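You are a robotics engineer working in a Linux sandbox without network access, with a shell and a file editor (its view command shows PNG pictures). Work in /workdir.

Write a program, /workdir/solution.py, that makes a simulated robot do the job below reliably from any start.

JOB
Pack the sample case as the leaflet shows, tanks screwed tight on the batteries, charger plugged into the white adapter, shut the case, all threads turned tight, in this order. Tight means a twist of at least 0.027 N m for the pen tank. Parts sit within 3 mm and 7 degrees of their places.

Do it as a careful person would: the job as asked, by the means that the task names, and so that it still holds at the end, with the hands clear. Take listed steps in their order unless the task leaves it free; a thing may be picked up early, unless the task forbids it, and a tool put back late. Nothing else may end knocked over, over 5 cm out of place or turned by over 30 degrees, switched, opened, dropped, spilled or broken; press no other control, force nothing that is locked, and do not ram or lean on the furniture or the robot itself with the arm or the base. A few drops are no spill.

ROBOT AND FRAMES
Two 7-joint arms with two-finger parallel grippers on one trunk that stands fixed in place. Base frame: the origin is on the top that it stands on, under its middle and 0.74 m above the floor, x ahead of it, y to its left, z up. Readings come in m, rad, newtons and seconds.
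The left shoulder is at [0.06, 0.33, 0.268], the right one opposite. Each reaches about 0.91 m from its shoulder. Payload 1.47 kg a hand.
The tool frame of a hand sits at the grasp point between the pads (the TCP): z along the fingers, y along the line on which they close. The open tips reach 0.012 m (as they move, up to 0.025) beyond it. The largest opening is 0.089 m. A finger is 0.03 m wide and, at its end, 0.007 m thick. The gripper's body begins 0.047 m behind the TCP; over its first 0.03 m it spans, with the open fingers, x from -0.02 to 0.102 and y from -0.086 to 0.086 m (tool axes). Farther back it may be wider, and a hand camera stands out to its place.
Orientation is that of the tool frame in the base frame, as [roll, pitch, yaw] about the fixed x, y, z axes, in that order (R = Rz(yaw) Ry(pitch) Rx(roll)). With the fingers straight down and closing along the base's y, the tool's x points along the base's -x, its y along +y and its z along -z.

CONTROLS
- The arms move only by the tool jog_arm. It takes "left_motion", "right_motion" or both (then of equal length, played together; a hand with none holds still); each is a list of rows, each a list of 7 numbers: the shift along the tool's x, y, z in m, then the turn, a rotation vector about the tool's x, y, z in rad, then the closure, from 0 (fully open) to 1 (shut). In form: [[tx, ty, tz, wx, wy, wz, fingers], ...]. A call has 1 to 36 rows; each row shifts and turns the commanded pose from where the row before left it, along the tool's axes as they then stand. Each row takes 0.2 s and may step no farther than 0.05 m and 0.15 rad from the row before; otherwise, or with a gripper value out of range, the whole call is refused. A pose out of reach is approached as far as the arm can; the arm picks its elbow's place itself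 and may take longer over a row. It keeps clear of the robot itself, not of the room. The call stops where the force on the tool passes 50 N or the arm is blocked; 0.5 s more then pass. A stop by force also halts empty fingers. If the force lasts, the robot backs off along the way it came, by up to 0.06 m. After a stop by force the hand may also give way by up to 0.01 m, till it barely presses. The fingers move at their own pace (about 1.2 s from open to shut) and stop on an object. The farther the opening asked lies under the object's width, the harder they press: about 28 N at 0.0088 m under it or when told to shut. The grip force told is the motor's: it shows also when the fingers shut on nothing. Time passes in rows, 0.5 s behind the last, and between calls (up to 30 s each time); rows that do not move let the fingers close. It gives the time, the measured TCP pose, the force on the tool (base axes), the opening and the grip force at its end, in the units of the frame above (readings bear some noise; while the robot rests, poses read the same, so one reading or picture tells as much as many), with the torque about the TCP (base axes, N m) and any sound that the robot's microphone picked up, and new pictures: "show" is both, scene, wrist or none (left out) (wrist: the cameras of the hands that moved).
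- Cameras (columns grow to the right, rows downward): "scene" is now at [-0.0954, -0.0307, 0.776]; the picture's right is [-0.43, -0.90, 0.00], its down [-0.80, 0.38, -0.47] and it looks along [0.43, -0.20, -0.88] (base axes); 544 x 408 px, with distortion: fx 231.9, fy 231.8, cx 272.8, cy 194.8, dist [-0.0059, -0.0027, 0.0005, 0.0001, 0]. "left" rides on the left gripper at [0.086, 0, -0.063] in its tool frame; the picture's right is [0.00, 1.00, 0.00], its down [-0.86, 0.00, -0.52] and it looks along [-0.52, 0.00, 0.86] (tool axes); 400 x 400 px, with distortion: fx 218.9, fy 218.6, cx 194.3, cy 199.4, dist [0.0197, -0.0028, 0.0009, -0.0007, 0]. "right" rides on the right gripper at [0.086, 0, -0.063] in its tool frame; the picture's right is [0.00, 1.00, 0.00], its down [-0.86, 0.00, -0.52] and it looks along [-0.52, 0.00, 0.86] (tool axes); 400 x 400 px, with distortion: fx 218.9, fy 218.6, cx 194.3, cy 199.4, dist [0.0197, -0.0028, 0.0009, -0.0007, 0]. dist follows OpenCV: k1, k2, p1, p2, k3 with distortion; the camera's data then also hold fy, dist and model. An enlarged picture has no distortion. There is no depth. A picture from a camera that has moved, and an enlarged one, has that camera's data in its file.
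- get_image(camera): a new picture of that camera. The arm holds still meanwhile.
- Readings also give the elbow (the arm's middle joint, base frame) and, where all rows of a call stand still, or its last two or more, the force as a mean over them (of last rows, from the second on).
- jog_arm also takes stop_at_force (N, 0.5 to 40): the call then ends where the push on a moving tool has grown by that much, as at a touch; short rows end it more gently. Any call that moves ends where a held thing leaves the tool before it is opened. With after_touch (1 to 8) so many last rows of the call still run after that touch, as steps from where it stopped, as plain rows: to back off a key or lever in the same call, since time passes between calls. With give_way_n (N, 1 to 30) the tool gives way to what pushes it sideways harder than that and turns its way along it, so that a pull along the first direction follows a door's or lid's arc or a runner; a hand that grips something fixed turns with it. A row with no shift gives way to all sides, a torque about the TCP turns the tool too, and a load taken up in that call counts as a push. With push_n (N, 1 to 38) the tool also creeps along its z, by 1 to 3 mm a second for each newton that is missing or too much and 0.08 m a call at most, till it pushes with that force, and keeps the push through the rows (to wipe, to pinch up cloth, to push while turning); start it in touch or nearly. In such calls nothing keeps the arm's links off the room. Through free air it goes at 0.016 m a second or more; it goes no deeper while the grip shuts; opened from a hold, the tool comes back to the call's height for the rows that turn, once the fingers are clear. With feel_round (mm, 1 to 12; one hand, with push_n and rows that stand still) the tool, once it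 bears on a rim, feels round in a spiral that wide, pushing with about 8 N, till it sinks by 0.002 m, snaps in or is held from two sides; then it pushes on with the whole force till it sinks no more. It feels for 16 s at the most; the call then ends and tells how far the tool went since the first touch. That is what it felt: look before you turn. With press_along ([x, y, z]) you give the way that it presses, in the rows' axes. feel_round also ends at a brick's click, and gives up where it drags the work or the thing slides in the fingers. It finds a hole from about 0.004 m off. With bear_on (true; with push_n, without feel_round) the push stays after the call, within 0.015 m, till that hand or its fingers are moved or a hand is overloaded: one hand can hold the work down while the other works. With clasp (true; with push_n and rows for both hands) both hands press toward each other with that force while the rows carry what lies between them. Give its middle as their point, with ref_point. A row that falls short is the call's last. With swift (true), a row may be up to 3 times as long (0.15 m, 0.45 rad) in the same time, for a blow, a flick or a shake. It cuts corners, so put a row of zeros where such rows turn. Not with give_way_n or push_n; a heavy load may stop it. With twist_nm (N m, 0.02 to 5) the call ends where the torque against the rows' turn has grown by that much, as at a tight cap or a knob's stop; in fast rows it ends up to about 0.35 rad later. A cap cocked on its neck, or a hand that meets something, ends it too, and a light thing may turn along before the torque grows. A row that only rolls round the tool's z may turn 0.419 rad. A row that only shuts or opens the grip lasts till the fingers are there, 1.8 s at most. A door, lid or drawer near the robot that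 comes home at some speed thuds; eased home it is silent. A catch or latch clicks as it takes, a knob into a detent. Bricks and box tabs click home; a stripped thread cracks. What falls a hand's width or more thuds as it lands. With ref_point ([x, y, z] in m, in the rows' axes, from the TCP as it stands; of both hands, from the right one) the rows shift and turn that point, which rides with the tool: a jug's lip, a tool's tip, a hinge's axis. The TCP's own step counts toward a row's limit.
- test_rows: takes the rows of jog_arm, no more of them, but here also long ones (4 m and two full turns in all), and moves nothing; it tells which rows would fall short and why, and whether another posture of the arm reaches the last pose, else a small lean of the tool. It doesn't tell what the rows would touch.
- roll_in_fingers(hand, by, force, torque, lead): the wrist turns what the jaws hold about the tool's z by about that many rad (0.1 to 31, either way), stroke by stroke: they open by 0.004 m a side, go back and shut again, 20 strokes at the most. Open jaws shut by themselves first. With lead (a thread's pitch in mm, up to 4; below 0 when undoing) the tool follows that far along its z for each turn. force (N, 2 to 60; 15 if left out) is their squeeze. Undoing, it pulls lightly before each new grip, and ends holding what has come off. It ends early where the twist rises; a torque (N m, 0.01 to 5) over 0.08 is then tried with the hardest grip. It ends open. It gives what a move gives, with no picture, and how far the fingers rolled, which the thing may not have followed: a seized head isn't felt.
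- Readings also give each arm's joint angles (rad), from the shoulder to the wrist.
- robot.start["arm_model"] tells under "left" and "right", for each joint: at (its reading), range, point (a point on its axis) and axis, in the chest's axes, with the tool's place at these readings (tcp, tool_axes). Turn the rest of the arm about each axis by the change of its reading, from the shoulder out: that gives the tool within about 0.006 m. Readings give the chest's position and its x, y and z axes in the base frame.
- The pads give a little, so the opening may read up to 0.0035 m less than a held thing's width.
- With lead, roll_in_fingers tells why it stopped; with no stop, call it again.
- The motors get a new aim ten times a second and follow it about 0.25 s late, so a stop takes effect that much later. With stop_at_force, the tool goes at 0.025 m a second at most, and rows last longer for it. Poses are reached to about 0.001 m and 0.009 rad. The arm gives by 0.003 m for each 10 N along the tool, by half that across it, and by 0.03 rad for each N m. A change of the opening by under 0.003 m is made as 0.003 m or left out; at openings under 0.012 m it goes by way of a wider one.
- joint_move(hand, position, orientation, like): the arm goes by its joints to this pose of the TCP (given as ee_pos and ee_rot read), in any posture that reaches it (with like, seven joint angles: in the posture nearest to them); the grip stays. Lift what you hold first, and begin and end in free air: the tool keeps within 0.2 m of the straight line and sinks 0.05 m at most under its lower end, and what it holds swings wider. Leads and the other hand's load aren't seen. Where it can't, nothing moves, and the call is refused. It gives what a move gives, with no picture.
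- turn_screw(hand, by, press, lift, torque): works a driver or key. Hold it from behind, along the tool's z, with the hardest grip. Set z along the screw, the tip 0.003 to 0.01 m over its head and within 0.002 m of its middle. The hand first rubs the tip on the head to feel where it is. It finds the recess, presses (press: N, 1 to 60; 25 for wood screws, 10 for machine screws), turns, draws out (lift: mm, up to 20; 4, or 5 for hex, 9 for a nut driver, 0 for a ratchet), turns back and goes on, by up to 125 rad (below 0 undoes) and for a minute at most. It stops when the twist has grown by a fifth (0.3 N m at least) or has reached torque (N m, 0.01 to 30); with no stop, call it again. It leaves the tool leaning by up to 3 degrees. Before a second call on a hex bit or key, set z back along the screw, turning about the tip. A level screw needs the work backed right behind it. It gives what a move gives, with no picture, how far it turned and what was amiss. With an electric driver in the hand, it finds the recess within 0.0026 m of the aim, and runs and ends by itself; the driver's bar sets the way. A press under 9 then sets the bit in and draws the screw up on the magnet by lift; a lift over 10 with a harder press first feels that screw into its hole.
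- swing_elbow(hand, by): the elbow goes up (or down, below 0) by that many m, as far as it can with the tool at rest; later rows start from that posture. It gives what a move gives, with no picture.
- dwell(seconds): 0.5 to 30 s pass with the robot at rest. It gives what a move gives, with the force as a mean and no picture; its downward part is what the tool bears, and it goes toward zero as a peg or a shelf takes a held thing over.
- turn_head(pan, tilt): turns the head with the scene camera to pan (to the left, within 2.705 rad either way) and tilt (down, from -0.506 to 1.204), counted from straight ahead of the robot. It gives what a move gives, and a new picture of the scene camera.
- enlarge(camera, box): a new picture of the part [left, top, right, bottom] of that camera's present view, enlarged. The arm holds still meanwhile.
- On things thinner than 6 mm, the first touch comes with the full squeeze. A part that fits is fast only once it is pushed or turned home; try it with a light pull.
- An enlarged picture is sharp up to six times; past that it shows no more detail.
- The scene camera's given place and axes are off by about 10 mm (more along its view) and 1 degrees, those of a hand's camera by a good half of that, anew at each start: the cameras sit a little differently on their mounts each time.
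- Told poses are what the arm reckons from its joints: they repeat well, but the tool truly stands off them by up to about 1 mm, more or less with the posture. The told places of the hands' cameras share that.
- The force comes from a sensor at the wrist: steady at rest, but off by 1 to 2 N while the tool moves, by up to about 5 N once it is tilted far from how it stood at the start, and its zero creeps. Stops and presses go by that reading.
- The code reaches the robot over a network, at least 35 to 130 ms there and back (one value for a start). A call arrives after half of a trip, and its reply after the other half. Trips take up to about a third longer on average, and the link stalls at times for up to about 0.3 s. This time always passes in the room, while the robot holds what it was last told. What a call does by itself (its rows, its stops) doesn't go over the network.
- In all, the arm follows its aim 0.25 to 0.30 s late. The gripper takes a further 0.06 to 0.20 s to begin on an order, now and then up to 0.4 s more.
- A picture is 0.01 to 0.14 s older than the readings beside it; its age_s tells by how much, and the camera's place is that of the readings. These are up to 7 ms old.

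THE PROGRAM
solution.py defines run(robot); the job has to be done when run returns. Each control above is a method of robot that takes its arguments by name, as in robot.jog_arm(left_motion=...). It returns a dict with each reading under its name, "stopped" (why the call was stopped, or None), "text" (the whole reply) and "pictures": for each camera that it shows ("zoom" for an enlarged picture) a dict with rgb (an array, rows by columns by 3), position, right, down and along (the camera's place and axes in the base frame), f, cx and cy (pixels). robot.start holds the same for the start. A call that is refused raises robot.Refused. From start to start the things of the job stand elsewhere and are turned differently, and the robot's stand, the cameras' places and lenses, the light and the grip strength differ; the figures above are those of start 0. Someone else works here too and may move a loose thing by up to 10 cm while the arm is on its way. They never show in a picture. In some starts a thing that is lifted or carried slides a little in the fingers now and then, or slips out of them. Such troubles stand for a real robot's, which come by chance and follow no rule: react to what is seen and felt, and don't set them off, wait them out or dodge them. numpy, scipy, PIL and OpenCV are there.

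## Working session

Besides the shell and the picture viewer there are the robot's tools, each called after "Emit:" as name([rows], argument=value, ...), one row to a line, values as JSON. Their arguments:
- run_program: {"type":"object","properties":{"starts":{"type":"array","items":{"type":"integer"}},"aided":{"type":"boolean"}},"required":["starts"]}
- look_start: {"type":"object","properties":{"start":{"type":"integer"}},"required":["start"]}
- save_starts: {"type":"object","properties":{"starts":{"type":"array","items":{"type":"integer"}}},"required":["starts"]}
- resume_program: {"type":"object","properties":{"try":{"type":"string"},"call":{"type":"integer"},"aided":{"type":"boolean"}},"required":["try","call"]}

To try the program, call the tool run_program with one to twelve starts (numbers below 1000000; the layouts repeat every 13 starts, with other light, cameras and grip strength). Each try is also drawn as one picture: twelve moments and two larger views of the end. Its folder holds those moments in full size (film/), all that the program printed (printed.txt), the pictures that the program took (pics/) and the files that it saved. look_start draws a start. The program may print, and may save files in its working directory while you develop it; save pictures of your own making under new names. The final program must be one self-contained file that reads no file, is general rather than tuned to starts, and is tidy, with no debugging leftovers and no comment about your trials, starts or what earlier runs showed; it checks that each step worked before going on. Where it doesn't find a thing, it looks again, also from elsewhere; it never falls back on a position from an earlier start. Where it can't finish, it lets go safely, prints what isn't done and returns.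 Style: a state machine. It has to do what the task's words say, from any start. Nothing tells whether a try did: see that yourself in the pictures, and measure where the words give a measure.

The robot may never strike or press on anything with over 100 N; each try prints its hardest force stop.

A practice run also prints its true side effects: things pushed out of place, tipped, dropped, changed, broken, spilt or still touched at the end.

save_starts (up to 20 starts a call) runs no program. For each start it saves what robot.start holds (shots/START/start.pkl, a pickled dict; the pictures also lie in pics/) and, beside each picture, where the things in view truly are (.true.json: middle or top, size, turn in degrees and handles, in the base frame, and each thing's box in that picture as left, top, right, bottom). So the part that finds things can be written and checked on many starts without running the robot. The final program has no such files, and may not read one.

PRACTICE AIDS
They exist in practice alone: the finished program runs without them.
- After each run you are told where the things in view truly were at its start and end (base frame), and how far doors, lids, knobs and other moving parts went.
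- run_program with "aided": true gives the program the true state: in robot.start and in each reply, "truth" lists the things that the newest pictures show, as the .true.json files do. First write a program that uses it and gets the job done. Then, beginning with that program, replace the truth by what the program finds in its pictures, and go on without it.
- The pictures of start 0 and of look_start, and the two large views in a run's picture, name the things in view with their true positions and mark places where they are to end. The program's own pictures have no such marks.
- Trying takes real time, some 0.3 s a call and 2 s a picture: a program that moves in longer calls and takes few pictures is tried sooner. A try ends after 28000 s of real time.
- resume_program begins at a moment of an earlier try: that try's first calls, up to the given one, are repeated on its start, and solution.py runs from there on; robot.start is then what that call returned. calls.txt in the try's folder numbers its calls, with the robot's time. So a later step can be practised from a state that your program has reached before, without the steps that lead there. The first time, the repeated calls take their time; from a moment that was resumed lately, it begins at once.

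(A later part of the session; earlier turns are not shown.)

```bash
cd /workdir; cat src/c_shapes.py src/d_vision.py
```

```text
# ---------------------------------------------------------------- shapes

SIDES = np.arange(24) * 2 * np.pi / 24


def ring(half_y, half_z=None, corner=None):
    """A rounded rectangle or a circle, as its reach (mm) toward each of the SIDES."""
    half_z = half_y if half_z is None else half_z
    corner = min(half_y, half_z) if corner is None else corner
    return (half_y - corner) * np.abs(np.cos(SIDES)) + (half_z - corner) * np.abs(np.sin(SIDES)) + corner


def along(corners, spacing, closed=False):
    """Evenly spaced points of a polygon, and its direction at each."""
    corners = np.vstack([corners, corners[:1]]) if closed else np.asarray(corners, float)
    legs = np.diff(corners, axis=0)
    ends = np.cumsum(np.linalg.norm(legs, axis=1))
    count = int(ends[-1] / spacing + 0.5)
    run = (np.arange(count) + 0.5) * ends[-1] / max(count, 1)
    leg = np.searchsorted(ends, run)
    return corners[leg + 1] - unit(legs)[leg] * (ends[leg] - run)[:, None], unit(legs)[leg]


class Shape:
    """Coloured convex solids, each lofted between two sections along x: (colour, x0, section0, x1, section1) in mm."""

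    def __init__(self, solids):
        self.solids = solids
        self.colours = np.array([solid[0] for solid in solids] + ["outside"])
        half = (SIDES[1] - SIDES[0]) / 2
        planes, corners = [], []
        for _, x0, section0, x1, section1 in solids:
            slope = (section1 - section0) / (x1 - x0)
            sides = np.c_[-slope, np.cos(SIDES), np.sin(SIDES), (section0 - slope * x0) * MM]
            planes.append(np.vstack([sides, (-1, 0, 0, -x0 * MM), (1, 0, 0, x1 * MM)]))
            corners.append([np.c_[np.full(len(SIDES), x),
                                  (np.roll(reach, -1) * -np.sin(SIDES) + reach * np.sin(SIDES + 2 * half)),
                                  (np.roll(reach, -1) * np.cos(SIDES) - reach * np.cos(SIDES + 2 * half))]
                            * (MM, MM / np.sin(2 * half), MM / np.sin(2 * half))
                            for x, reach in ((x0, section0), (x1, section1))])
        self.planes, self.corners = np.array(planes), np.array(corners)
        self.low, self.high = self.corners.min((0, 1, 2)), self.corners.max((0, 1, 2))
        self.middle, self.size = (self.low + self.high) / 2, self.high - self.low

    def __add__(self, other):
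        return Shape(self.solids + other.solids)

    def cast(self, eye, points, grown=0.0):
        """Along the sight lines from the eye to the points: how far the shape is, and which solid (-1: none)."""
        room = (self.planes[..., 3] + grown - self.planes[..., :3] @ eye).astype(np.float32)[..., None]
        rate = (self.planes[..., :3] @ unit(points - eye).T + 1e-9).astype(np.float32)
        depth = room / rate
        enter, leave = np.where(rate < 0, depth, 0).max(1), np.where(rate > 0, depth, np.inf).min(1)
        enter = np.where(enter < leave, enter, np.inf)
        return enter.min(0), np.where(np.isfinite(enter.min(0)), enter.argmin(0), -1)

    def outline(self, eye, spacing=1.2 * MM):
        """The colour borders that the eye sees: points, directions across them, and the colours on both sides."""
        lines = []
        for solid, (planes, (first, last)) in enumerate(zip(self.planes, self.corners)):
            facing = planes[:len(SIDES), :3] @ eye > planes[:len(SIDES), 3]
            pieces = [along(first, spacing, True), along(last, spacing, True)]
            pieces += [along([first[k], last[k]], spacing) for k in np.nonzero(facing != np.roll(facing, -1))[0]]
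            lines += [(points, tangents, np.full(len(points), solid)) for points, tangents in pieces]
        points, tangents, own = (np.concatenate(column) for column in zip(*lines))
        across = unit(np.cross(tangents, points - eye))
        depth, solid = (a.reshape(2, -1) for a in self.cast(eye, np.vstack([points - 0.15 * MM * across,
                                                                           points + 0.15 * MM * across])))
        open_view = (solid == own) | (depth > np.linalg.norm(points - eye, axis=1) - 0.5 * MM)
        colours = self.colours[solid]
        keep = (solid == own).any(0) & open_view.all(0) & (colours[0] != colours[1])
        return points[keep], across[keep], colours[:, keep]

    def balls(self, pose):
        """Balls along x that fill the shape."""
        radius = self.size.min() / 2
        places = np.linspace(self.low[0] + radius, self.high[0] - radius, int(self.size[0] / radius))
        return np.c_[apply(pose, np.outer(places, (1, 0, 0))), np.full(len(places), radius)]

    def distance(self, pose, points):
        return box_distance(pose @ shift(*self.middle), self.size / 2, points)

    def resting(self, rotation):
        """The pose in which the shape, turned so, rests on the origin with its middle above it."""
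        return raised(rotation, np.abs(rotation[2, :3]) @ self.size / 2) @ shift(*-self.middle)

    def points(self, pose):
        return apply(pose, self.corners.reshape(-1, 3))


def turned(*stations):
    """A round shape from stations (x, radius, colour up to the next station or None) in mm."""
    return Shape([(colour, x0, ring(r0), x1, ring(r1))
                  for (x0, r0, colour), (x1, r1, _) in zip(stations, stations[1:]) if colour])


def block(colour, x0, x1, half_y, half_z, corner):
    """A box with rounded edges."""
    steps = [(corner * (1 - np.cos(angle)), corner * (1 - np.sin(angle))) for angle in (12 * DEG, 45 * DEG, 78 * DEG)]
    stations = [(x0 + x, cut) for x, cut in steps] + [(x1 - x, cut) for x, cut in steps[::-1]]
    stations = [(x, ring(half_y - cut, half_z - cut, corner - cut)) for x, cut in stations]
    return Shape([(colour, *first, *last) for first, last in zip(stations, stations[1:])])


def battery_shape(colour):
    return turned((-82.1, 6, colour), (-81.1, 7, "metal"), (-78.2, 7, colour), (-6.05, 7, "metal"), (-0.5, 7, "metal"),
                  (0, 6.5, None), (-1, 4.2, "dark"), (0.03, 4.2, None))


def bottle_shape(colour):
    return turned((0, 8.05, "cream"), (1.45, 9.5, "cream"), (4.15, 9.5, colour), (36.15, 9.5, "cream"),
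                  (39.6, 9.5, "cream"), (42.1, 7.3, colour), (59.5, 7.3, colour), (62.1, 4.9, None))


TANK = turned((-4.65, 2, "metal"), (-3.75, 2.9, "metal"), (0, 2.9, None), (0, 6.3, "metal"), (0.75, 7.05, "metal"),
              (9.1, 7.05, "blue"), (41.1, 7.05, "metal"), (45.6, 7.05, "metal"), (47.15, 5.45, "black"), (47.2, 5.4, None),
              (47.15, 4.5, "black"), (61.5, 4.5, "black"), (62.15, 3.85, None))
CAR_ADAPTER = turned((0, 10.8, "black"), (1.65, 12.45, "black"), (5.25, 12.45, "orange"), (8, 12.45, "black"),
                     (19.1, 12.45, "black"), (20.1, 11.45, None), (20.1, 9.5, "black"), (52.2, 9.5, "black"),
                     (55.3, 6.8, None), (55.3, 2.4, "metal"), (57.5, 2.4, "metal"), (58, 1.9, None))
CHARGER = (block("black", -33.65, 0, 9.9, 6.9, 2.5) + turned((-34.05, 5.55, "metal"), (-33, 5.55, None))
           + turned((-34.1, 3.35, "black"), (-33, 3.35, None))
           + Shape([("white", -0.1, ring(6.05, 2.3, 0), 9.1, ring(6.05, 2.3, 0)),
                    ("white", 9.1, ring(6.05, 2.3, 0), 9.9, ring(5.45, 1.7, 0))]))
ADAPTER = block("white", 0, 40, 15, 12, 1.2) + Shape([("dark", -0.05, ring(6.4, 2.65, 0), 1, ring(6.4, 2.65, 0))])
TIN = turned((0, 15.2, "orange"), (0.5, 15.7, "orange"), (18.9, 15.7, "orange"), (19.9, 14.7, None))


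def coil_head(ring_colour):
    return turned((9.7, 7.2, "metal"), (9.8, 7.2, None), (9.8, 6.47, "metal"), (19.1, 6.47, None),
                  (19.1, 6.65, ring_colour), (20.6, 6.65, None), (20.6, 6.47, "white"), (21.1, 6.47, "white"),
                  (22, 5.55, None), (21, 2.53, "black"), (22.05, 2.53, None))


# On the rack a coil's stem is hidden, and from above its ring shows no colour.
RACKED_COIL = coil_head("dark") + turned((0.9, 4.6, "outside"), (8, 4.6, None))
COIL = coil_head("navy") + turned((0.9, 4.65, "metal"), (1.8, 5.6, "metal"), (3.9, 5.6, None), (3.9, 5.78, "navy"),
                                  (5.2, 5.78, None), (5.2, 5.6, "metal"), (7.9, 5.6, None), (7.9, 7.05, "metal"),
                                  (9.7, 7.05, None))


def finger_boxes(opening):
    """The two fingers' plates, backings and knuckles, and the palm, in the tool frame: middle and half sizes."""
    half, tip = opening / 2, finger_tip(opening)
    side = [(half + 0.0035, tip - 0.03, (0.016, 0.0035, 0.03)), (half + 0.012, tip - 0.043, (0.008, 0.006, 0.035)),
            (half + 0.014, tip - 0.05, (0.012, 0.008, 0.018)), (0.026 + 0.8 * half, -0.045, (0.012, 0.018, 0.013))]
    return [((0, sign * y, z), size) for y, z, size in side for sign in (1, -1)] + [((0, 0, -0.065), (0.022, 0.12, 0.019))]


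def hidden_by_fingers(tool, opening, eye, points, margin=0.8 * MM):
    """Which sight lines pass through a finger, or close by one, be it before the point or behind it."""
    eye, points = apply(inv(tool), eye), apply(inv(tool), points)
    rate = points - eye + 1e-12
    hidden = np.zeros(len(points), bool)
    for middle, half in finger_boxes(opening):
        a, b = (np.subtract(middle, half) - margin - eye) / rate, (np.add(middle, half) + margin - eye) / rate
        hidden |= np.minimum(a, b).max(1).clip(0) < np.maximum(a, b).min(1)
    return hidden


# ---------------------------------------------------------------- vision

# Colours against the boards' grey, as logarithms: brightness, red over green, green over blue.
PALETTE = {"red": (-0.5, 0.88, -0.09), "yellow": (0, 0.12, 0.72), "green": (-0.4, -0.79, 0.3), "brown": (-0.6, 0.29, 0.22),
           "purple": (-0.45, 0.27, -0.54), "blue": (0.1, -0.28, -0.13), "orange": (-0.2, 0.37, 0.62),
           "navy": (-0.3, -0.085, -0.17)}
# Colours told by their contrast with what lies beside them: the step in brightness, and their tint.
SHADES = {"white": (0.25, 0, 0), "cream": (0.25, 0.05, 0.16), "black": (-0.2, 0, 0)}


class Picture:
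    """An undistorted picture with its camera's pose (x right, y down, z along the view)."""

    def __init__(self, shot, pose, grey=0.0):
        self.pose, self.eye, self.maps = pose, pose[:3, 3], {}
        self.focal, self.centre = shot["f"], np.array([shot["cx"], shot["cy"]])
        self.size = np.array(shot["rgb"].shape[1::-1])
        self.tones = np.log(cv2.GaussianBlur(shot["rgb"].astype(np.float32), (0, 0), 0.8) + 12) - np.float32(grey)

    def pixels(self, points):
        local = (points - self.eye) @ self.pose[:3, :3]
        return self.centre + self.focal * local[..., :2] / np.maximum(local[..., 2:], 0.01)

    def shows(self, pixels, border=2):
        return ((pixels > border) & (pixels < self.size - 1 - border)).all(-1)

    def conceals(self, points, hidden):
        """Which points lie outside the picture or, by hidden(eye, points), behind something."""
        return ~self.shows(self.pixels(points), 3) | hidden(self.eye, points)

    def on_level(self, pixels, height):
        """Where the sight lines of the pixels meet a level plane."""
        rays = np.c_[(pixels - self.centre) / self.focal, np.ones(len(pixels))] @ self.pose[:3, :3].T
        return self.eye + rays * (height - self.eye[2]) / np.minimum(rays[:, 2:], -1e-3)

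    def sample(self, image, pixels):
        pixels = pixels.astype(np.float32)
        return cv2.remap(image, pixels[..., 0], pixels[..., 1], cv2.INTER_LINEAR, borderMode=cv2.BORDER_REPLICATE)

    def grey(self):
        """The tone of the boards and the foam: of all that is not dark in the work area, the less yellow part."""
        pixels = self.pixels(work_grid(4 * MM, 0.0))
        tones = self.sample(self.tones, pixels[None, self.shows(pixels, 40)])[0]
        tones = tones[tones.mean(1) > np.percentile(tones.mean(1), 80) - 0.8]
        yellow = tones[:, 0] - tones[:, 2]
        return np.median(tones[yellow < np.percentile(yellow, 10) + 0.12], 0)

    def likeness(self, colour):
        """A map of how well each pixel agrees with a colour; a step of 1 is a clear border."""
        if colour not in self.maps:
            light, tint = self.tones.mean(2), -np.diff(self.tones) @ np.complex64([1, 1j])
            if colour in SHADES:
                step, *wanted = SHADES[colour]
                self.maps[colour] = light / step - np.abs(tint - complex(*wanted)) / 0.2
            else:
                brightness, *wanted = PALETTE[colour]
                ratio = tint / complex(*wanted)
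                self.maps[colour] = (np.clip((np.abs(ratio) - 0.4) / 0.25, 0, 1)
                                     * np.exp(-(np.angle(ratio) / 0.25) ** 2 - ((light - brightness) / 0.9) ** 2))
        return self.maps[colour]

    def edges(self, points, across, brighter, reach):
        """For each outline point the strongest edge near it: its pixel, its normal and a weight.

        brighter is +1 or -1 where the picture is known to get brighter or darker across the outline, else 0.
        """
        pixels = self.pixels(points)
        tangent = unit(self.pixels(points + 0.1 * MM * np.cross(unit(points - self.eye), across)) - pixels)
        normal = np.c_[tangent[:, 1], -tangent[:, 0]]
        normal *= np.sign(((self.pixels(points + 0.1 * MM * across) - pixels) * normal).sum(1, keepdims=True))
        steps = np.arange(-reach - 2, reach + 2.01, 0.5)
        lines = pixels[:, None] + steps[:, None] * normal[:, None]
        profile = np.mean([self.sample(self.tones, lines + side * tangent[:, None]) for side in (-1.5, 0, 1.5)], 0)
        profile = np.exp(profile) / np.exp(profile.mean(1, keepdims=True))
        slope, steps = profile[:, 2:] - profile[:, :-2], steps[1:-1]
        strength = np.linalg.norm(slope, axis=2) * (slope.sum(2) * brighter[:, None] >= 0)
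        before, here, after = strength[:, :-2], strength[:, 1:-1], strength[:, 2:]
        merit = np.sqrt(here) * (here >= before) * (here > after) * np.exp(-(steps[1:-1] / reach) ** 2)
        best = np.arange(len(points)), merit.argmax(1)
        a, b, c = before[best], here[best], after[best]
        found = steps[1:-1][best[1]] + 0.25 * (a - c) / np.minimum(a - 2 * b + c, -1e-9)
        weight = np.clip(b / 0.08 - 0.25, 0, 1) * (merit[best] > 0) * self.shows(pixels, 3)
        return pixels + np.clip(found, -reach - 1, reach + 1)[:, None] * normal, normal, weight


def fit(views, pose, spread, reach, axes=np.eye(3), prior=None, pivot=(0, 0, 0)):
    """Lay a model's outline on the edges of pictures; gives the pose and the share of the outline that was found.

    views holds (picture, outline) pairs, where outline(picture, pose) gives the points, their directions across
    and the brighter side in the model's frame. spread tells how far the pose may lie from the prior (three
    shifts along the axes, three turns about the model's pivot), and reach how far off edges are sought at first.
    """
    prior = pose if prior is None else prior
    scale = np.kron(np.eye(2), axes.T) / np.array(spread)[:, None]
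    stiffness, share, to_pivot = scale.T @ scale, 0.0, shift(*pivot)
    for stage, shrink in enumerate((1, 0.7, 0.45, 0.3, 0.2, 0.12)):
        if stage % 2 == 0:
            outlines = [outline(picture, pose) for picture, outline in views]
        matches = []
        for (picture, _), (points, across, brighter) in zip(views, outlines):
            if len(points) < 8:
                return prior, 0.0
            density = picture.focal / np.linalg.norm(apply(pose, points.mean(0)) - picture.eye)
            near = max(2.0, shrink * reach * density)
            found = picture.edges(apply(pose, points), across @ pose[:3, :3].T, brighter, near)
            matches.append((picture, points, *found, near, max(0.3, 0.06 * MM * density)))
        for _ in range(3):
            normal_matrix, agreeing = stiffness.copy(), []
            gradient = stiffness @ offset(prior @ to_pivot, pose @ to_pivot)
            for picture, points, pixels, normal, weight, near, noise in matches:
                placed = apply(pose, points)
                local = (placed - picture.eye) @ picture.pose[:3, :3]
                misfit = ((picture.pixels(placed) - pixels) * normal).sum(1)
                effect = np.c_[normal, -(normal * local[:, :2]).sum(1) / local[:, 2]] @ picture.pose[:3, :3].T
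                effect *= picture.focal / local[:, 2:]
                effect = np.c_[effect, np.cross(placed - apply(pose, pivot), effect)]
                trust = weight / (1 + (misfit / max(2 * noise, near / 3)) ** 2) ** 2 * 40 / len(points) / noise ** 2
                normal_matrix += effect.T @ (effect * trust[:, None])
                gradient += effect.T @ (trust * misfit)
                agreeing.append((weight > 0) & (np.abs(misfit) < 3 * noise))
            pose = nudge(pose @ to_pivot, -np.linalg.solve(normal_matrix, gradient)) @ inv(to_pivot)
            share = np.concatenate(agreeing).mean()
    return pose, share


def shape_outline(shape, hidden, light=("white", "cream")):
    """The outline function of a part; hidden(eye, points) tells which points other things hide."""
    def outline(picture, pose):
        points, across, colours = shape.outline(apply(inv(pose), picture.eye))
        shade = 1.0 * np.isin(colours, light) - np.isin(colours, ("black", "navy", "dark"))
        keep = ~picture.conceals(apply(pose, points), hidden)
        return points[keep], across[keep], np.sign(shade[1] - shade[0])[keep]
    return outline


def in_batches(score, poses):
    return np.concatenate([np.zeros(0)] + [score(poses[k:k + 4000]) for k in range(0, len(poses), 4000)])


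def spread_out(places, stances):
    """Each of the stances at each of the places."""
    poses = np.repeat(np.array(stances)[None], len(places), 0)
    poses[..., :3, 3] += places[:, None]
    return poses.reshape(-1, 4, 4)


def search(score, poses, moves, keep=8):
    """The best poses by a score: the given ones are ranked, then the best are improved by ever smaller moves."""
    mixes = np.array(list(itertools.product((0, -1, 1), repeat=len(moves)))) @ np.array(moves)
    poses = poses[np.argsort(-in_batches(score, poses))[:keep]]
    for size in (1, 0.5, 0.5, 0.25):
        tries = np.repeat(poses[:, None], len(mixes), 1)
        tries[..., :3, :3] = Rotation.from_rotvec(size * mixes[:, 3:]).as_matrix() @ tries[..., :3, :3]
        tries[..., :3, 3] += size * mixes[:, :3]
        values = score(tries.reshape(-1, 4, 4)).reshape(len(poses), -1)
        poses, values = tries[np.arange(len(poses)), values.argmax(1)], values.max(1)
    order = np.argsort(-values)
    return poses[order], values[order]


def lattice(pose, moves, counts):
    """The pose nudged by all whole multiples of the moves, up to counts either way."""
    mixes = np.array(list(itertools.product(*[range(-count, count + 1) for count in counts]))) @ np.array(moves)
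    poses = np.tile(pose, (len(mixes), 1, 1))
    poses[:, :3, :3] = Rotation.from_rotvec(mixes[:, 3:]).as_matrix() @ pose[:3, :3]
    poses[:, :3, 3] += mixes[:, :3]
    return poses


def contrast_score(picture, points, across, brighter, width):
    """A score of poses: how far the picture gets brighter, darker or at least different across an outline as it should."""
    def score(poses):
        inner, outer = (picture.sample(picture.tones, picture.pixels(apply(poses, points + side * width * across)))
                        for side in (-1, 1))
        step = np.where(brighter == 0, np.abs(outer - inner).max(2), (outer - inner).mean(2) * brighter)
        return np.clip(step, -0.3, 0.3).mean(1) / 0.3
    return score


def colour_score(picture, shape, eye, width, hidden=lambda points: np.zeros(len(points), bool)):
    """A score of poses: how far the shape's colours, as seen from an eye in its frame, begin and end where they should.

    The navy rings are too thin for that; they only have to show near their places.
    """
    points, across, borders = shape.outline(eye, 1.5 * width)
    pairs = np.array([points - width * across, points + width * across])
    colours = shape.colours[shape.cast(eye, pairs.reshape(-1, 3))[1]].reshape(2, -1)
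    usable = (colours[0] != colours[1]) & ~hidden(pairs[0]) & ~hidden(pairs[1])
    terms = []
    for colour in (*PALETTE, *SHADES):
        inside, outside = np.concatenate([pairs[:, usable & (colours[0] == colour)],
                                          pairs[::-1, usable & (colours[1] == colour)]], 1)
        if colour == "navy":
            inside, outside = points[(borders == colour).any(0) & ~hidden(points)], None
        if len(inside):
            spread = int(0.7 * width * picture.focal / np.linalg.norm(eye)) if outside is None else 0
            terms.append((cv2.dilate(picture.likeness(colour), np.ones((2 * spread + 1,) * 2)), inside, outside))
    weights = np.sqrt([len(inside) for _, inside, _ in terms])

    def score(poses):
        total = np.zeros(len(poses))
        for (likeness, *sides), weight in zip(terms, weights):
            inside, outside = (0 if side is None else picture.sample(likeness, picture.pixels(apply(poses, side)))
                               for side in sides)
            total += weight / weights.sum() * np.clip(inside - outside, -1, 1).mean(1)
        return total
    return score


def work_grid(spacing, height):
    """Points all over the part of the table where things may lie."""
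    (x0, y0), (x1, y1) = TABLE_AREA
    return np.stack(np.meshgrid(np.arange(x0, x1, spacing), np.arange(y0, y1, spacing), height), -1).reshape(-1, 3)


def search_near(score, pose, steps, counts, pivot, axes=np.eye(3)):
    """The best poses, and their scores, up to counts steps away: three shifts along the axes, three turns about the pivot."""
    to_pivot, searched = shift(*pivot), np.nonzero(counts)[0]
    moves = (np.kron(np.eye(2), axes.T) * np.array(steps)[:, None])[searched]
    poses, values = search(lambda poses: score(poses @ inv(to_pivot)),
                           lattice(pose @ to_pivot, moves, np.array(counts)[searched]), moves, 3)
    return poses @ inv(to_pivot), values


# How far a resting part is sought (in steps of 2 mm and 5 degrees), and how far it may then be fitted.
ON_ITS_LEVEL = (6, 6, 0, 0, 0, 7), (5 * MM, 5 * MM, 0.5 * MM, 0.01, 0.01, 0.1)
ANYHOW = (6, 6, 6, 1, 1, 2), (5 * MM, 5 * MM, 5 * MM, 0.1, 0.1, 0.1)


def locate(shape, start, views, counts, spread):
    """The pose near a given one that suits (picture, hidden) pairs best, its colour score and its share of the outline.

    One picture tells depth badly, so with only one the part keeps its height.
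    """
    def agreement(near, width):
        scores = [colour_score(picture, shape, apply(inv(near), picture.eye), width,
                               lambda points: picture.conceals(apply(near, points), hidden)) for picture, hidden in views]
        return lambda poses: np.mean([score(poses) for score in scores], 0)

    pose = start
    for counts in (counts, np.minimum(counts, (1, 1, 1, 1, 1, 2))):
        pose = search_near(agreement(pose, 1.3 * MM), pose, [2 * MM] * 3 + [5 * DEG] * 3, counts, shape.middle)[0][0]
    pose, share = fit([(picture, shape_outline(shape, hidden)) for picture, hidden in views], pose, spread, 2 * MM,
                      pivot=shape.middle)
    score, middle = agreement(pose, MM)(pose[None])[0], apply(pose, shape.middle)
    if len(views) == 1:
        sight = middle - views[0][0].eye
        pose = shift(*sight / sight[2] * (apply(start, shape.middle) - middle)[2]) @ pose
    return pose, score, share


def combine(sightings):
    """The nudge that sets a part on its mate, from (eye, part's pose, mate's pose) for each camera.

    A camera is trusted across its line of sight far more than along it.
    """
    weights, sums = np.zeros((6, 6)), np.zeros(6)
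    for eye, part, mate in sightings:
        sideways = unit(np.cross(mate[:3, 0], part[:3, 3] - eye))
        weight = np.eye(6)
        weight[:3, :3] += 30 * np.outer(sideways, sideways)
        weight[3:, 3:] += 30 * np.outer(np.cross(mate[:3, 0], sideways), np.cross(mate[:3, 0], sideways))
        weights, sums = weights + weight, sums + weight @ offset(part, mate)
    return np.linalg.solve(weights, sums)


def stitch(shots):
    """One shot from overlapping enlarged shots of a view, from the top left one to the bottom right one."""
    first, last = shots[0], shots[-1]
    size = [int(len(last["rgb"]) + first[key] - last[key]) - 2 for key in ("cx", "cy")]
    canvas = np.zeros((size[1], size[0], 3), np.float32)
    for shot in shots:
        scale = first["f"] / shot["f"]
        onto = np.array([[scale, 0, first["cx"] - scale * shot["cx"]], [0, scale, first["cy"] - scale * shot["cy"]]])
        tile = cv2.warpAffine(shot["rgb"].astype(np.float32), onto, size, borderValue=(np.nan,) * 3)
        covered = np.isfinite(tile[..., 0])
        shared = covered & (canvas.min(2) > 40)
        exposure = np.median(canvas[shared] / (tile[shared] + 0.1)) if shared.any() else 1.0
        canvas[covered] = exposure * tile[covered]
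    return {**first, "rgb": canvas}
```

```bash
cd /workdir; cat src/e_models.py src/f_parts.py
```

```text
# ---------------------------------------------------------------- the fingers and the case as the cameras see them

# Straight edges of a finger (mm): from and to (x, y beyond the pad's face, z beyond the tip), and the way out.
FINGER_EDGES = [((16.05, 6.98, -14), (16.05, 6.98, -5), (1, 1, 0)), ((15.17, 2.8, -1.8), (15.17, 6.2, -1.8), (1, 0, 1)),
                ((-11, 0.06, -1.57), (10, 0.06, -1.57), (0, -1, 1)),
                ((-14.56, 0.06, -30), (-14.56, 0.06, -6), (-1, -1, 0)),
                ((7.99, 13.96, -27), (7.99, 13.96, -14), (1, 1, 0))]

FOAM_TOP = 0.026
HINGE_X = -0.0895
BOTTLE_ROWS = (13.55, -24.45, -62.5, -100.5)
PEN_ROWS = (63.55, 31.55)
COIL_ROWS = (107.55, 81.55, 55.55)
BOTTLE_TAG_X, PEN_TAG_Y = -78.7, -118.2
# Openings in the foam (mm; x toward the case's front, y to its left): x0, x1, y0, y1, or x, y and radius.
POCKETS = ([(x - 7.72, x + 7.72, -113.4, 32.4) for x in PEN_ROWS]
           + [(12.5, 80.5, -66.5, -38.5), (14.35, 40.75, 88.75, 110.35), (17.05, 38.05, 50.7, 88.75),
              (3.55, 51.55, 60.55, 82.55), (-33.75, 0.3, 46.85, 68.3), (-75.25, -33.75, 41.9, 73.3),
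              (-39.5, -17.5, -119.6, 34.55)]
           + [(-50.9, -7.7, y - 10.25, y + 10.25) for y in BOTTLE_ROWS]
           + [(-71.25, -50.9, y - 8, y + 8) for y in BOTTLE_ROWS])
ROUND_POCKETS = [(63.5, y, 6.67) for y in COIL_ROWS] + [(-50.5, 100.6, 16.7)]


def finger_outline(opening):
    pieces = []
    for (start, end, out), sign in itertools.product(FINGER_EDGES, (1, -1)):
        points, tangents = along((np.array([start, end]) * MM + (0, opening / 2, finger_tip(opening))) * (1, sign, 1), MM)
        pieces.append((points, tangents, np.tile(np.multiply(out, (1, sign, 1)), (len(points), 1))))
    points, tangents, out = (np.concatenate(column) for column in zip(*pieces))

    def outline(picture, pose):
        across = unit(np.cross(tangents, points - apply(inv(pose), picture.eye)))
        keep = picture.shows(picture.pixels(apply(pose, points)))
        return points[keep], across[keep], np.sign((across * out).sum(1))[keep]
    return outline


def in_pockets(points, grown=0.0):
    """In how many of the foam's openings each point of the case lies."""
    x, y = points[..., 0] / MM, points[..., 1] / MM
    return (sum((x > x0 - grown) & (x < x1 + grown) & (y > y0 - grown) & (y < y1 + grown) for x0, x1, y0, y1 in POCKETS)
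            + sum(np.hypot(x - cx, y - cy) < radius + grown for cx, cy, radius in ROUND_POCKETS))


def rectangle(x0, x1, y0, y1):
    return along(np.array([(x0, y0, 0), (x1, y0, 0), (x1, y1, 0), (x0, y1, 0)]) * MM, 2.5 * MM, True)


def foam_edges():
    """Points on the edges that the foam shows, the way from each onto the foam, and 1 where that is the brighter side."""
    rims = [rectangle(*pocket) for pocket in POCKETS]
    rims += [along(np.c_[x + radius * np.cos(SIDES), y + radius * np.sin(SIDES), 0 * SIDES] * MM, 2 * MM, True)
             for x, y, radius in ROUND_POCKETS]
    points, tangents = (np.concatenate(column) for column in zip(*rims))
    out = np.cross(tangents, UP)
    keep = np.all([(in_pockets(points + MM * (out + side * tangents)) == 0)
                   & (in_pockets(points + MM * (side * tangents - out)) > 0) for side in (-1.2, 1.2)], 0)
    border, way = along(np.array([(-85.4, -122.4, 0), (84.5, -122.4, 0), (84.5, 121.6, 0), (-85.4, 121.6, 0)]) * MM, 4 * MM)
    edges = [(points[keep], tangents[keep], 1), (border, -way, 1)]
    edges += [(*rectangle(BOTTLE_TAG_X - 5, BOTTLE_TAG_X + 5, y - 11.05, y + 11.05), 0) for y in BOTTLE_ROWS]
    return (np.vstack([points for points, _, _ in edges]), np.cross(np.vstack([way for _, way, _ in edges]), UP),
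            np.concatenate([np.full(len(points), brighter) for points, _, brighter in edges]))


FOAM_POINTS, FOAM_ACROSS, FOAM_BRIGHTER = foam_edges()


def case_outline(hidden):
    def outline(picture, pose):
        keep = ~picture.conceals(apply(pose, FOAM_POINTS), hidden)
        return FOAM_POINTS[keep], FOAM_ACROSS[keep], FOAM_BRIGHTER[keep]
    return outline


# ---------------------------------------------------------------- the parts

UPRIGHT = turn(y=-90 * DEG)
RACK_HEIGHT = 0.02
BOTTLE_COLOURS = ("red", "yellow", "green", "brown")
PEN_COLOURS = ("white", "purple")


def placed_at(x, y, z, yaw):
    """A pose from millimetres and degrees."""
    return shift(x * MM, y * MM, z * MM) @ turn(z=yaw * DEG)


def on_end(pose):
    return abs(pose[2, 0]) > 0.7


@dataclass(eq=False)
class Grip:
    """A pose of the tool in a part's frame, the width between the pads there, and how much worse than the best it is."""
    pose: np.ndarray
    width: float
    drawback: float


def grips(width, *ways, base=np.eye(4), flipped=2.5):
    """Grips from above on something that lies along x, each with the camera toward either end.

    A way is (place of the finger's middle along x, depth of its lowest point under the axis, lean of the hand's top
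    toward +x) in mm and degrees. The camera sees the part best from the side that the hand leans away from.
    """
    found = []
    for flip, (rank, (place, depth, lean)) in itertools.product((1, -1), enumerate(ways)):
        side, lean = flip * (1 if lean <= 0 else -1), lean * DEG
        height = 4 + 12 * abs(np.sin(lean)) - 4 * np.cos(lean) - depth
        pose = shift(place * MM, 0, height * MM) @ pointing_down(np.pi * (side < 0), lean * side)
        found.append(Grip(base @ pose @ shift(z=-finger_tip(width * MM)), width * MM, 0.6 * rank + (flipped if flip < 0 else 0)))
    return [grip for grip in found if np.isfinite(grip.drawback)]


@dataclass(eq=False)
class Part:
    """A thing to pack, and what is known of it.

    seat is its place in the case's frame, and mate the part that is still to be joined to it. mark tells its ends
    apart: a spot, the way that the spot faces, and a step from it onto plain colour. height is that of its middle on
    the rack, pose where it last rested, and failures holds the poses at which it was sought or gripped in vain.
    """
    name: str
    shape: Shape
    colour: str
    grips: list
    seat: np.ndarray = None
    mate: object = None
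    is_round: bool = True
    stands: bool = False
    mark: tuple = None
    height: float = RACK_HEIGHT
    pose: np.ndarray = None
    failures: list = field(default_factory=list)
    known: bool = False
    level_known: bool = False
    loose: bool = False
    packed: bool = False

    @property
    def centre(self):
        return apply(self.pose, self.shape.middle)

    def join_mate(self):
        self.shape, self.mate = self.shape + self.mate.shape, None

    def alike(self, pose, like):
        """A measured pose; the roll of a round part cannot be seen and is taken from another."""
        return aligned(pose, like) if self.is_round else pose

    def reversed(self, pose):
        """The pose with the part's ends swapped."""
        return pose @ shift(*2 * self.shape.middle) @ turn(z=np.pi)

    def stances(self):
        """The ways in which the part can rest, the proper one first."""
        lying = [np.eye(4)] if self.is_round else [np.eye(4), turn(x=90 * DEG)]
        standing = [turn(z=np.pi) @ UPRIGHT, inv(UPRIGHT)] if self.shape.size[0] < 0.05 else []
        return standing + lying if self.stands else lying + standing

    def uprightness(self, pose):
        """1 in the proper stance, 0 on its side, -1 upside down."""
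        return round(pose[2, 0] if self.stands else abs(pose[2, 2]))

    def spare_grips(self, pose):
        """Grips across the part at rest in any pose, each with a stance in which it can set the part down again."""
        ahead = heading(pose[:3, 2 if on_end(pose) else 0])
        found = [(grip, self.stances()[0]) for grip in self.grips if self.uprightness(pose) == 1]
        for quarter in range(4):
            base = inv(pose) @ shift(*apply(pose, self.shape.middle)) @ turn(z=ahead + quarter * 90 * DEG)
            stance = np.round(turn(*rotvec(inv(base))))
            tipped = turn(y=90 * DEG) @ stance
            length, width, _ = np.abs(stance[:3, :3]) @ self.shape.size / MM
            if width < 50:
                plain = grips(width, (0, 3, 0), (0, 3, -20), (0, 3, -35), base=base, flipped=1.0)
                found += [(grip, stance) for grip in plain]
            if width < 50 and self.uprightness(tipped) > self.uprightness(stance):
                leaning = [(min(7, length / 2 - 10), 5, lean) for lean in (-57, -62)]
                found += [(grip, tipped) for grip in grips(width, *leaning, base=base, flipped=np.inf)]
        return found


def make_parts():
    """The parts in the leaflet's order. The seats of pens and bottles are set once their tags have been read."""
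    battery = grips(14, (-15.5, 6, -25), (-14, 7, -35), (-33.5, 4.5, 25), (-34, 6, 35))
    tank = grips(14, (27.5, 6, -25), (27.5, 6, -15), (10.5, 5, 20), flipped=np.inf)
    bottle = grips(19, (28.5, 5, -30), (29.5, 6, -35), (28, 4, -25), (30.5, 6, -45))
    adapter = Part("white adapter", ADAPTER, "white", grips(30, (18, 0, -55), (18, 0, -60), flipped=np.inf), is_round=False,
                   mark=((0, 0, 0), (-1, 0, 0), (0, 0, 0.007)))
    parts = [Part(f"{colour} battery", battery_shape(colour), colour, battery, mate=Part(f"tank {number}", TANK, "blue", tank),
                  mark=((-0.016, 0, 0.007), UP, (0.006, 0, 0))) for number, colour in enumerate(PEN_COLOURS, 1)]
    parts += [Part("car adapter", CAR_ADAPTER, "black", grips(19.6, (45.5, 5, -25), (46.5, 5, -35)),
                   placed_at(27.55, 109.55, 1.7, -90)),
              Part("charger", CHARGER, "black", grips(20, (-9, 4, -45), (-10, 4, -52), flipped=np.inf),
                   placed_at(-34.5, 57.6, 0.6, 180), adapter, is_round=False)]
    parts += [Part(f"{colour} bottle", bottle_shape(colour), colour, bottle) for colour in BOTTLE_COLOURS]
    parts += [Part("tin", TIN, "orange", grips(31.4, (6, 0, -40), (6, 0, -33), (6, 0, -48), (6, 0, -56), base=shift(0.0095) @ inv(UPRIGHT)),
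                   placed_at(-50.5, 100.6, -6.7, 180) @ UPRIGHT, stands=True, height=0.014)]
    parts += [Part(f"coil {number}", RACKED_COIL, "white", grips(13, (0, 0, 0), base=shift(0.011) @ inv(UPRIGHT), flipped=0),
                   placed_at(63.5, y, -7.7, 90) @ UPRIGHT, stands=True, height=0.0204) for number, y in enumerate(COIL_ROWS, 1)]
    return parts
```

```bash
cd /workdir; cat src/g_hand.py src/h_cell.py
```

```text
# ---------------------------------------------------------------- one hand

class Hand:
    """An arm with its gripper and camera.

    aim is the commanded pose, entry the pose in free air from which the present work began, part what the hand
    holds, and hold that part's pose in the tool frame. If the part is to be put down, set_down lists the poses that
    are preferred for that.
    """

    def __init__(self, cell, side):
        self.cell, self.side = cell, side
        self.arm = Arm(cell.readings, side)
        view = cell.readings["pictures"][side]
        self.mount = inv(self.tool) @ frame(view["position"], view["right"], view["along"])
        self.focal, self.centre, self.width = view["f"], np.array([view["cx"], view["cy"]]), len(view["rgb"])
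        self.aim, self.closure, self.grey = self.tool, 0.0, None
        self.entry = self.part = self.hold = self.held_width = self.set_down = None

    def read(self, name):
        return np.array(self.cell.readings[f"{self.side}_{name}"], float)

    @property
    def tool(self):
        pose = shift(*self.read("ee_pos"))
        pose[:3, :3] = Rotation.from_euler("xyz", self.read("ee_rot")).as_matrix()
        return pose

    @property
    def opening(self):
        return float(self.read("grip_width"))

    @property
    def held(self):
        return self.tool @ self.hold

    @property
    def other(self):
        return self.cell.hands["left" if self.side == "right" else "right"]

    @property
    def load(self):
        """Balls round the held part, in the tool frame."""
        return self.part.shape.balls(self.hold) if self.part else NO_LOAD

    def balls(self, joints):
        return np.c_[self.arm.balls(joints, np.vstack([BODY_BALLS * MM, finger_balls(self.opening), self.load]))]

    def planner(self, opening=None, load=None, other_parked=False, walls=None):
        cell, other = self.cell, self.other
        things = np.vstack([other.balls(other.parking if other_parked else other.read("joint angles")), cell.clutter()])
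        return Planner(self.arm, self.read("joint angles"), opening or self.opening, self.load if load is None else load,
                       walls or ROOM + cell.lid_boxes(), cell.floors(), things)

    def act(self, control, **arguments):
        """A control that moves this arm; tells whether it ended at a touch or twist that it was told to stop at."""
        reply = self.cell.call(control, **arguments)
        short = [text for name, text in reply.items() if "out of reach" in name]
        if reply["stopped"] or short or "push_n" in arguments or control == "roll_in_fingers":
            self.aim = self.tool
        if short:
            raise Trouble(f"the {self.side} hand is out of reach: {short[0]}")
        if self.part and (self.opening < 0.4 * self.held_width or "left the tool" in (reply["stopped"] or "")):
            part, pose, self.part = self.part, self.held, None
            part.pose, part.known = pose, False
            raise Trouble(f"the {part.name} slipped out of the {self.side} hand")
        if reply["stopped"] and "asked" not in reply["stopped"]:
            raise Trouble(f"the {self.side} hand was stopped: {reply['stopped']}")
        return bool(reply["stopped"])

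    def jog(self, rows, **options):
        return self.act("jog_arm", **{f"{self.side}_motion": [[*map(float, row), self.closure] for row in rows]}, **options)

    def follow(self, poses, **options):
        """Move through poses that lie close together; tells whether a touch ended the move."""
        rows = [offset(np.eye(4), inv(before) @ after) for before, after in zip([self.aim] + poses, poses)]
        self.aim = poses[-1]
        return any(self.jog(rows[first:first + 36], **options) for first in range(0, len(rows), 36))

    def move(self, goal, speed=0.1, **options):
        """A straight move; tells whether a touch ended it."""
        change = offset(self.aim, goal)
        count = int(max(np.linalg.norm(change[:3]) / (0.2 * speed), np.linalg.norm(change[3:]) / 0.12)) + 1
        return self.follow([nudge(self.aim, change * step / count) for step in range(1, count + 1)], **options)

    def creep(self, goal, what):
        """A slow straight move close by other things, on which nothing should be touched."""
        if self.move(goal, 0.025, stop_at_force=6):
            raise Trouble(f"the {self.side} hand met something on its way to {what}")

    def settle(self, goal, point, tolerance=0.3 * MM):
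        """A short move, corrected until a point of the tool lies where it should."""
        self.move(goal, 0.03)
        for attempt in range(6):
            error = apply(goal, point) - apply(self.tool, point)
            if np.linalg.norm(error * (1, 1, 0.5)) < tolerance * (1 + 0.15 * attempt):
                break
            self.move(shift(*0.7 * error) @ self.aim)

    def travel(self, goal, joints):
        """Go to a pose in a chosen posture, round everything that is in the way; tells whether there was a way."""
        shunned = []
        while len(shunned) < 4 and (path := self.planner().route(joints, shunned)):
            stops, self.entry = [self.read("joint angles")], None
            for end in path:
                length = np.abs((end - stops[-1]) * (1, 1, 1, 1, 1, 1, 0.5)).max()
                stops += list(np.linspace(stops[-1], end, int(length / 0.7) + 2)[1:])
            try:
                for stop in stops[1:]:
                    self.swing(goal if stop is stops[-1] else self.arm.tool(stop), stop)
            except Refusal:
                shunned.append((self.read("joint angles") + stop) / 2)
                continue
            self.entry = goal
            return True
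        return False

    def swing(self, pose, joints):
        angles = Rotation.from_matrix(pose[:3, :3]).as_euler("xyz")
        self.act("joint_move", hand=self.side, position=pose[:3, 3].tolist(), orientation=angles.tolist(),
                 like=joints.tolist())
        self.aim = pose

    def reach(self, choices, margin=WORK_MARGIN, **setting):
        """Go to the first pose of the first choice whose further poses can then be reached in straight moves."""
        for poses in choices:
            tried = []
            for _, joints in self.planner(**setting).postures(poses, margin):
                if len(tried) < 3 and all(np.abs(joints - earlier).max() > 0.25 for earlier in tried):
                    if self.travel(poses[0], joints):
                        return poses
                    tried.append(joints)
        raise NoWay(f"the {self.side} hand finds no free posture")

    def back_out(self):
        """Return to where the present work began. Turning back comes first, as that undoes a thread."""
        self.aim = self.tool
        if self.entry is not None and not close_by(self.aim, self.entry, 2 * MM, 2 * DEG):
            for goal in (shift(*(self.aim - self.entry)[:3, 3]) @ self.entry, self.entry):
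                if self.move(goal, 0.025, stop_at_force=15):
                    raise Trouble(f"the {self.side} hand is caught")

    @property
    def parking(self):
        return np.array(OUT_OF_THE_WAY if self.side == "left" and self.part is None else PARKING[self.side])

    def park(self, joints=None):
        joints = self.parking if joints is None else np.array(joints)
        if np.abs(joints - self.read("joint angles")).max() > 0.2 and not self.travel(self.arm.tool(joints), joints):
            raise NoWay(f"the {self.side} hand finds no way to its parking place")

    def open_to(self, opening):
        self.closure = float(np.clip(1 - opening / FULL_OPENING, 0, 1))
        self.jog([np.zeros(6)])

    def grasp(self, part, pose, width):
        """Shut the fingers on a part that lies at this pose. The pads centre it and turn it parallel to themselves."""
        before = self.opening
        self.open_to(0)
        if abs(self.opening + MM - width) > 3 * MM:
            self.open_to(before)
            raise Trouble(f"the {self.side} hand did not get hold of the {part.name}")
        hold = inv(self.tool) @ pose @ shift(*part.shape.middle)
        gripped_side = unit(hold[1, :3] * (0, 1, 1) if part.is_round else np.round(hold[1, :3]))
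        hold = nudge(hold, np.r_[0, -hold[1, 3], 0, np.cross(hold[:3, :3] @ gripped_side, (0, 1, 0))])
        self.part, self.hold = part, hold @ shift(*-part.shape.middle)
        self.held_width, self.set_down = self.opening, None

    def release(self, gap):
        part, pose, self.part = self.part, self.held, None
        self.open_to(self.opening + 2 * gap)
        part.pose, part.known = pose, True

    def viewing(self, point, distance, yaw, slant=0.0):
        """The pose from which the camera looks at a point, slanted from the vertical toward the heading yaw."""
        camera = shift(*point) @ turn(z=yaw) @ turn(y=slant) @ frame(distance * UP, (0, -1, 0), -UP)
        return camera @ inv(self.mount)

    def look(self, points=None, margin=0.0):
        """An enlarged picture of the points with a margin round them, or the whole view."""
        camera, low, size = self.tool @ self.mount, np.zeros(2), self.width
        if points is not None:
            local = apply(inv(camera), points)
            local[:, 2] = np.maximum(local[:, 2], 0.03)
            pixels = np.clip(self.centre + self.focal * local[:, :2] / local[:, 2:], 0, self.width)
            size = np.ptp(pixels, axis=0).max() + 2 * margin * self.focal / local[:, 2].mean()
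            size = int(np.clip(size, self.width / 6 + 1, self.width))
            low = np.clip((pixels.min(0) + pixels.max(0) - size) / 2, 0, self.width - size)
        return self.develop(self.enlarge(*map(int, low), size))

    def overview(self):
        """Nearly the whole view, sharper than one picture shows it. The first one gives the camera's grey."""
        size = int(0.44 * self.width)
        starts = self.width // 2 + 4 - size, self.width // 2 - 4
        shot = stitch([self.enlarge(left, top, size) for top in starts for left in starts])
        if self.grey is None:
            self.grey = self.develop(shot).grey()
        return self.develop(shot)

    def enlarge(self, left, top, size):
        return self.cell.call("enlarge", camera=self.side, box=[left, top, left + size, top + size])["pictures"]["zoom"]

    def develop(self, shot):
        return Picture(shot, self.tool @ self.mount, 0.0 if self.grey is None else self.grey)

    def calibrate(self):
        """Find how the camera really sits, from the edges of its own fingers, shut and open."""
        nominal, tool, views = self.mount, np.eye(4), []
        for opening, sides, margin in ((0.014, [(1, -1)], 0.02), (FULL_OPENING, [(1,), (-1,)], 0.008)):
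            self.open_to(opening)
            for signs in sides:
                corners = [(x, sign * (self.opening / 2 + y), finger_tip(self.opening) - z)
                           for sign in signs for x in (-0.016, 0.016) for y in (0, 0.012) for z in (0, 0.025)]
                picture = self.look(apply(self.tool, corners), margin)
                picture.pose, picture.eye = nominal, nominal[:3, 3]
                views.append((picture, finger_outline(self.opening)))
            if len(views) == 1:
                moves = np.eye(6)[:3] * 2 * MM
                score = contrast_score(picture, *views[0][1](picture, tool), 1.2 * MM)
                tool = search(score, lattice(tool, moves, (10, 10, 10)), moves)[0][0]
            tool, share = fit(views, tool, [10 * MM] * 3 + [0.008] * 3, 1.5 * MM, prior=np.eye(4))
            if share < 0.7:
                self.mount = nominal
                raise Trouble(f"the {self.side} camera does not make out its fingers")
            self.mount = inv(tool) @ nominal

    def hides(self, eye, points, margin=0.8 * MM):
        return hidden_by_fingers(self.tool, self.opening, eye, points, margin)


# ---------------------------------------------------------------- the work cell

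LID_LENGTH, LID_THICKNESS = 0.178, 0.022
LID = Shape([("black", 0, ring(125, 11, 0), 178, ring(125, 11, 0))])
# Postures in which a hand waits low over the table, and one in which the empty left arm leaves the most room.
PARKING = {"left": (-0.29, -0.31, 0.53, 2.53, 0.2, 0.9, 0.09), "right": (-0.6, 0.25, -0.33, 1.95, 0.1, 0.96, -0.98)}
OUT_OF_THE_WAY = (1.16, 0.1, -1.05, 1.45, 0.1, 1.6, 0.1)


class Cell:
    """The robot, its hands, and what is known of the case and the parts."""

    def __init__(self, robot):
        self.robot, self.readings, self.sounds = robot, dict(robot.start), []
        self.hands = {side: Hand(self, side) for side in ("left", "right")}
        self.items = make_parts()
        self.case, self.case_known, self.lid_angle, self.racks = None, False, None, {}

    def call(self, control, **arguments):
        try:
            reply = getattr(self.robot, control)(**arguments)
        except self.robot.Refused as refusal:
            raise Refusal(f"{control} was refused: {refusal}") from refusal
        self.readings.update(reply)
        self.sounds += [reply["heard"]] if "heard" in reply else []
        return reply

    @property
    def parts(self):
        """The items to pack, and the parts that are still to be joined to them."""
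        return self.items + [item.mate for item in self.items if item.mate]

    def holder(self, part):
        return next((hand for hand in self.hands.values() if hand.part is part), None)

    def whereabouts(self):
        """The pose of each part whose place is known."""
        return {part: self.holder(part).held if self.holder(part) else self.case @ part.seat if part.packed else part.pose
                for part in self.parts if part.known}

    def lid(self, angle):
        """The lid's frame: from the hinge, x along it and z out through its top."""
        return self.case @ shift(HINGE_X) @ turn(y=-angle)

    def lid_boxes(self):
        """Boxes round the lid, or round all places where it may stand."""
        if self.case is None:
            return [(shift(0.2, -0.24, 0.1), (0.1, 0.18, 0.112))]
        angles = np.array([72, 81, 90, 99]) * DEG if self.lid_angle is None else [self.lid_angle]
        return [(self.lid(angle) @ shift(0.09, 0, 0.011), (0.093, 0.126, 0.014)) for angle in angles]

    def floors(self):
        return [TABLE] + ([] if self.case is None else [(self.case @ shift(z=-0.01), (0.09, 0.126, 0.01))])

    def clutter(self, but=None):
        """Balls round the racks and the parts that rest, but for one part and its rack."""
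        resting = [(part, part.shape.balls(pose)) for part, pose in self.whereabouts().items() if not self.holder(part)]
        return np.vstack([NO_LOAD] + [balls for part, balls in [*self.racks.items(), *resting] if part is not but])

    def screen(self, but=None, margin=0.8 * MM, depth=np.inf):
        """A function of an eye and points: which sight lines meet a finger, or a held or packed part.

        A part up to the given depth behind a point counts too, as it spoils the contrast there.
        """
        things = [(part.shape, inv(pose)) for part, pose in self.whereabouts().items()
                  if part is not but and (part.packed or self.holder(part))]
        fingers = [(hand.tool, hand.opening) for hand in self.hands.values()]

        def hidden(eye, points):
            reach = np.linalg.norm(points - eye, axis=1) + depth
            behind = [hidden_by_fingers(tool, opening, eye, points, margin) for tool, opening in fingers]
            behind += [shape.cast(apply(to_shape, eye), apply(to_shape, points), margin)[0] < reach
                       for shape, to_shape in things]
            return np.any(behind, 0)
        return hidden

    def measure_case(self, picture):
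        outline = case_outline(self.screen(margin=2 * MM))
        level = shift(*self.case[:2, 3], FOAM_TOP) @ turn(z=heading(self.case[:3, 0]))
        moves, case, share = np.eye(6)[[0, 1, 5]] * [[2 * MM], [2 * MM], [DEG]], level, 0.0
        if len(outline(picture, level)[0]) > 40:
            score = contrast_score(picture, *outline(picture, level), 1.5 * MM)
            start = search(score, lattice(level, moves, (5, 5, 3)), moves)[0][0]
            case, share = fit([(picture, outline)], start, [0.01, 0.01, 0.001, 0.003, 0.003, 0.1], 2 * MM)
        unmoved = self.case_known and np.abs(offset(level, case) / ([2.5 * MM] * 3 + [DEG] * 3)).max() < 1
        self.note("case", share, offset(level, case) * [1e3, 1e3, 1e3, 57, 57, 57])
        self.case_known = share > (0.55 if unmoved else 0.75)
        if not self.case_known:
            raise Trouble("the case is not where it was")
        self.case = case

    def check_case(self, hand):
        self.measure_case(hand.look(apply(self.case, FOAM_POINTS)))

    def measure_resting(self, part, views, freedom=ON_ITS_LEVEL):
        pose, score, share = locate(part.shape, part.pose, views, *freedom)
        self.note("resting", part.name, score, share, offset(part.pose @ shift(*part.shape.middle), part.alike(pose, part.pose) @ shift(*part.shape.middle)) * [1e3, 1e3, 1e3, 57, 57, 57])
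        part.known = score > 0.3 and share > 0.5
        if not part.known:
            raise Trouble(f"the {part.name} is not where it was")
        part.pose = part.alike(pose, part.pose)

    def view_of(self, hand, part, margin=0.018):
        """A close picture of a resting part, and what hides things in it."""
        return hand.look(part.shape.points(part.pose), margin), self.screen(part)

    def follow_slide(self, picture, holder, outline, axes, spread, counts):
        """The pose of a held part and the share of its outline found; it may have slid or turned by up to counts steps."""
        views, held = [(picture, outline)], holder.held
        pivot = apply(inv(holder.hold), (0, 0, finger_tip(holder.opening) - 0.008))
        pose, share = fit(views, held, spread, 1.5 * MM, axes, pivot=pivot)
        self.note("   still", share, offset(holder.hold @ shift(*pivot), inv(holder.tool) @ pose @ shift(*pivot)) * [1e3, 1e3, 1e3, 57, 57, 57])
        if share < 0.8 and len(outline(picture, held)[0]) >= 8:
            steps = np.array([1.2 * MM] * 3 + [3 * DEG] * 3)
            score = contrast_score(picture, *outline(picture, held), 0.7 * MM)
            for start in (held, *search_near(score, held, steps, counts, pivot, axes)[0][:2]):
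                slid, slid_share = fit(views, start, np.maximum(spread, steps * counts / 4), 1.5 * MM, axes, held, pivot)
                if slid_share > max(share + 0.12, 0.55):
                    pose, share = slid, slid_share
                    self.note("   slid", slid_share, offset(holder.hold @ shift(*pivot), inv(holder.tool) @ slid @ shift(*pivot)) * [1e3, 1e3, 1e3, 57, 57, 57])
        return pose, share

    def measure_held(self, hand, picture):
        """Find how a part lies in the camera's own hand, across the line of sight; edges from pad to pad show a slide."""
        shape, between_pads = hand.part.shape, hand.tool[:3, 1]
        outline = shape_outline(shape, self.screen(hand.part, depth=0), ("cream",))

        def crosswise(picture, pose):
            points, across, brighter = outline(picture, pose)
            keep = np.abs(across @ hand.hold[1, :3]) < 0.75
            return points[keep], across[keep], brighter[keep]

        middle = hand.held @ shift(*shape.middle)
        sight = unit(middle[:3, 3] - picture.eye)
        axes = frame((0, 0, 0), np.cross(between_pads, sight), sight)[:3, :3]
        pose, share = self.follow_slide(picture, hand, crosswise, axes, [MM, 0.1 * MM, MM, 0.001, 0.01, 0.001],
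                                        (7, 0, 0, 0, 0, 0))
        pose, whole = fit([(picture, outline)], pose, [0.01 * MM, 0.3 * MM, 0.01 * MM, 0.005, 0.0002, 0.005], MM, axes,
                          pivot=shape.middle)
        slide, swing = offset(middle, pose @ shift(*shape.middle)).reshape(2, 3)
        self.note("held", hand.part.name, share, whole, np.r_[slide @ axes / MM, swing @ axes / DEG])
        if max(share, whole) > 0.45:
            seen = np.r_[slide - (slide @ sight) * sight, (swing @ sight) * sight]
            hand.hold = inv(hand.tool) @ nudge(middle, seen) @ shift(*-shape.middle)

    def sight(self, picture, holder):
        """The pose of a part in the other hand.

        The two arms do not reckon places quite alike, so only a plain slide between the pads is taken into the hold.
        """
        outline, between_pads = shape_outline(holder.part.shape, self.screen(holder.part), ()), holder.tool[:3, 1]
        pose, share = self.follow_slide(picture, holder, outline, holder.tool[:3, :3], [MM] * 3 + [0.01, 0.02, 0.01],
                                        (7, 0, 7, 0, 4, 0))
        self.note("sight", holder.part.name, share, offset(holder.held, pose) * [1e3, 1e3, 1e3, 57, 57, 57])
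        if share < 0.45:
            raise Trouble(f"the {holder.part.name} is not made out from the other hand")
        pose = holder.part.alike(pose, holder.held)
        sideways, change = unit(np.cross(between_pads, pose[:3, 3] - picture.eye)), offset(holder.held, pose)
        slide, swing = change[:3] @ sideways, change[3:] @ between_pads
        if abs(slide) > 2 * MM or abs(swing) > 2 * DEG:
            holder.hold = inv(holder.tool) @ nudge(holder.held, np.r_[slide * sideways, swing * between_pads])
            self.note("   adopted", slide / MM, swing / DEG)
        return pose

    def check_hold(self, hand):
        self.measure_held(hand, hand.look(hand.part.shape.points(hand.held), 0.012))
```

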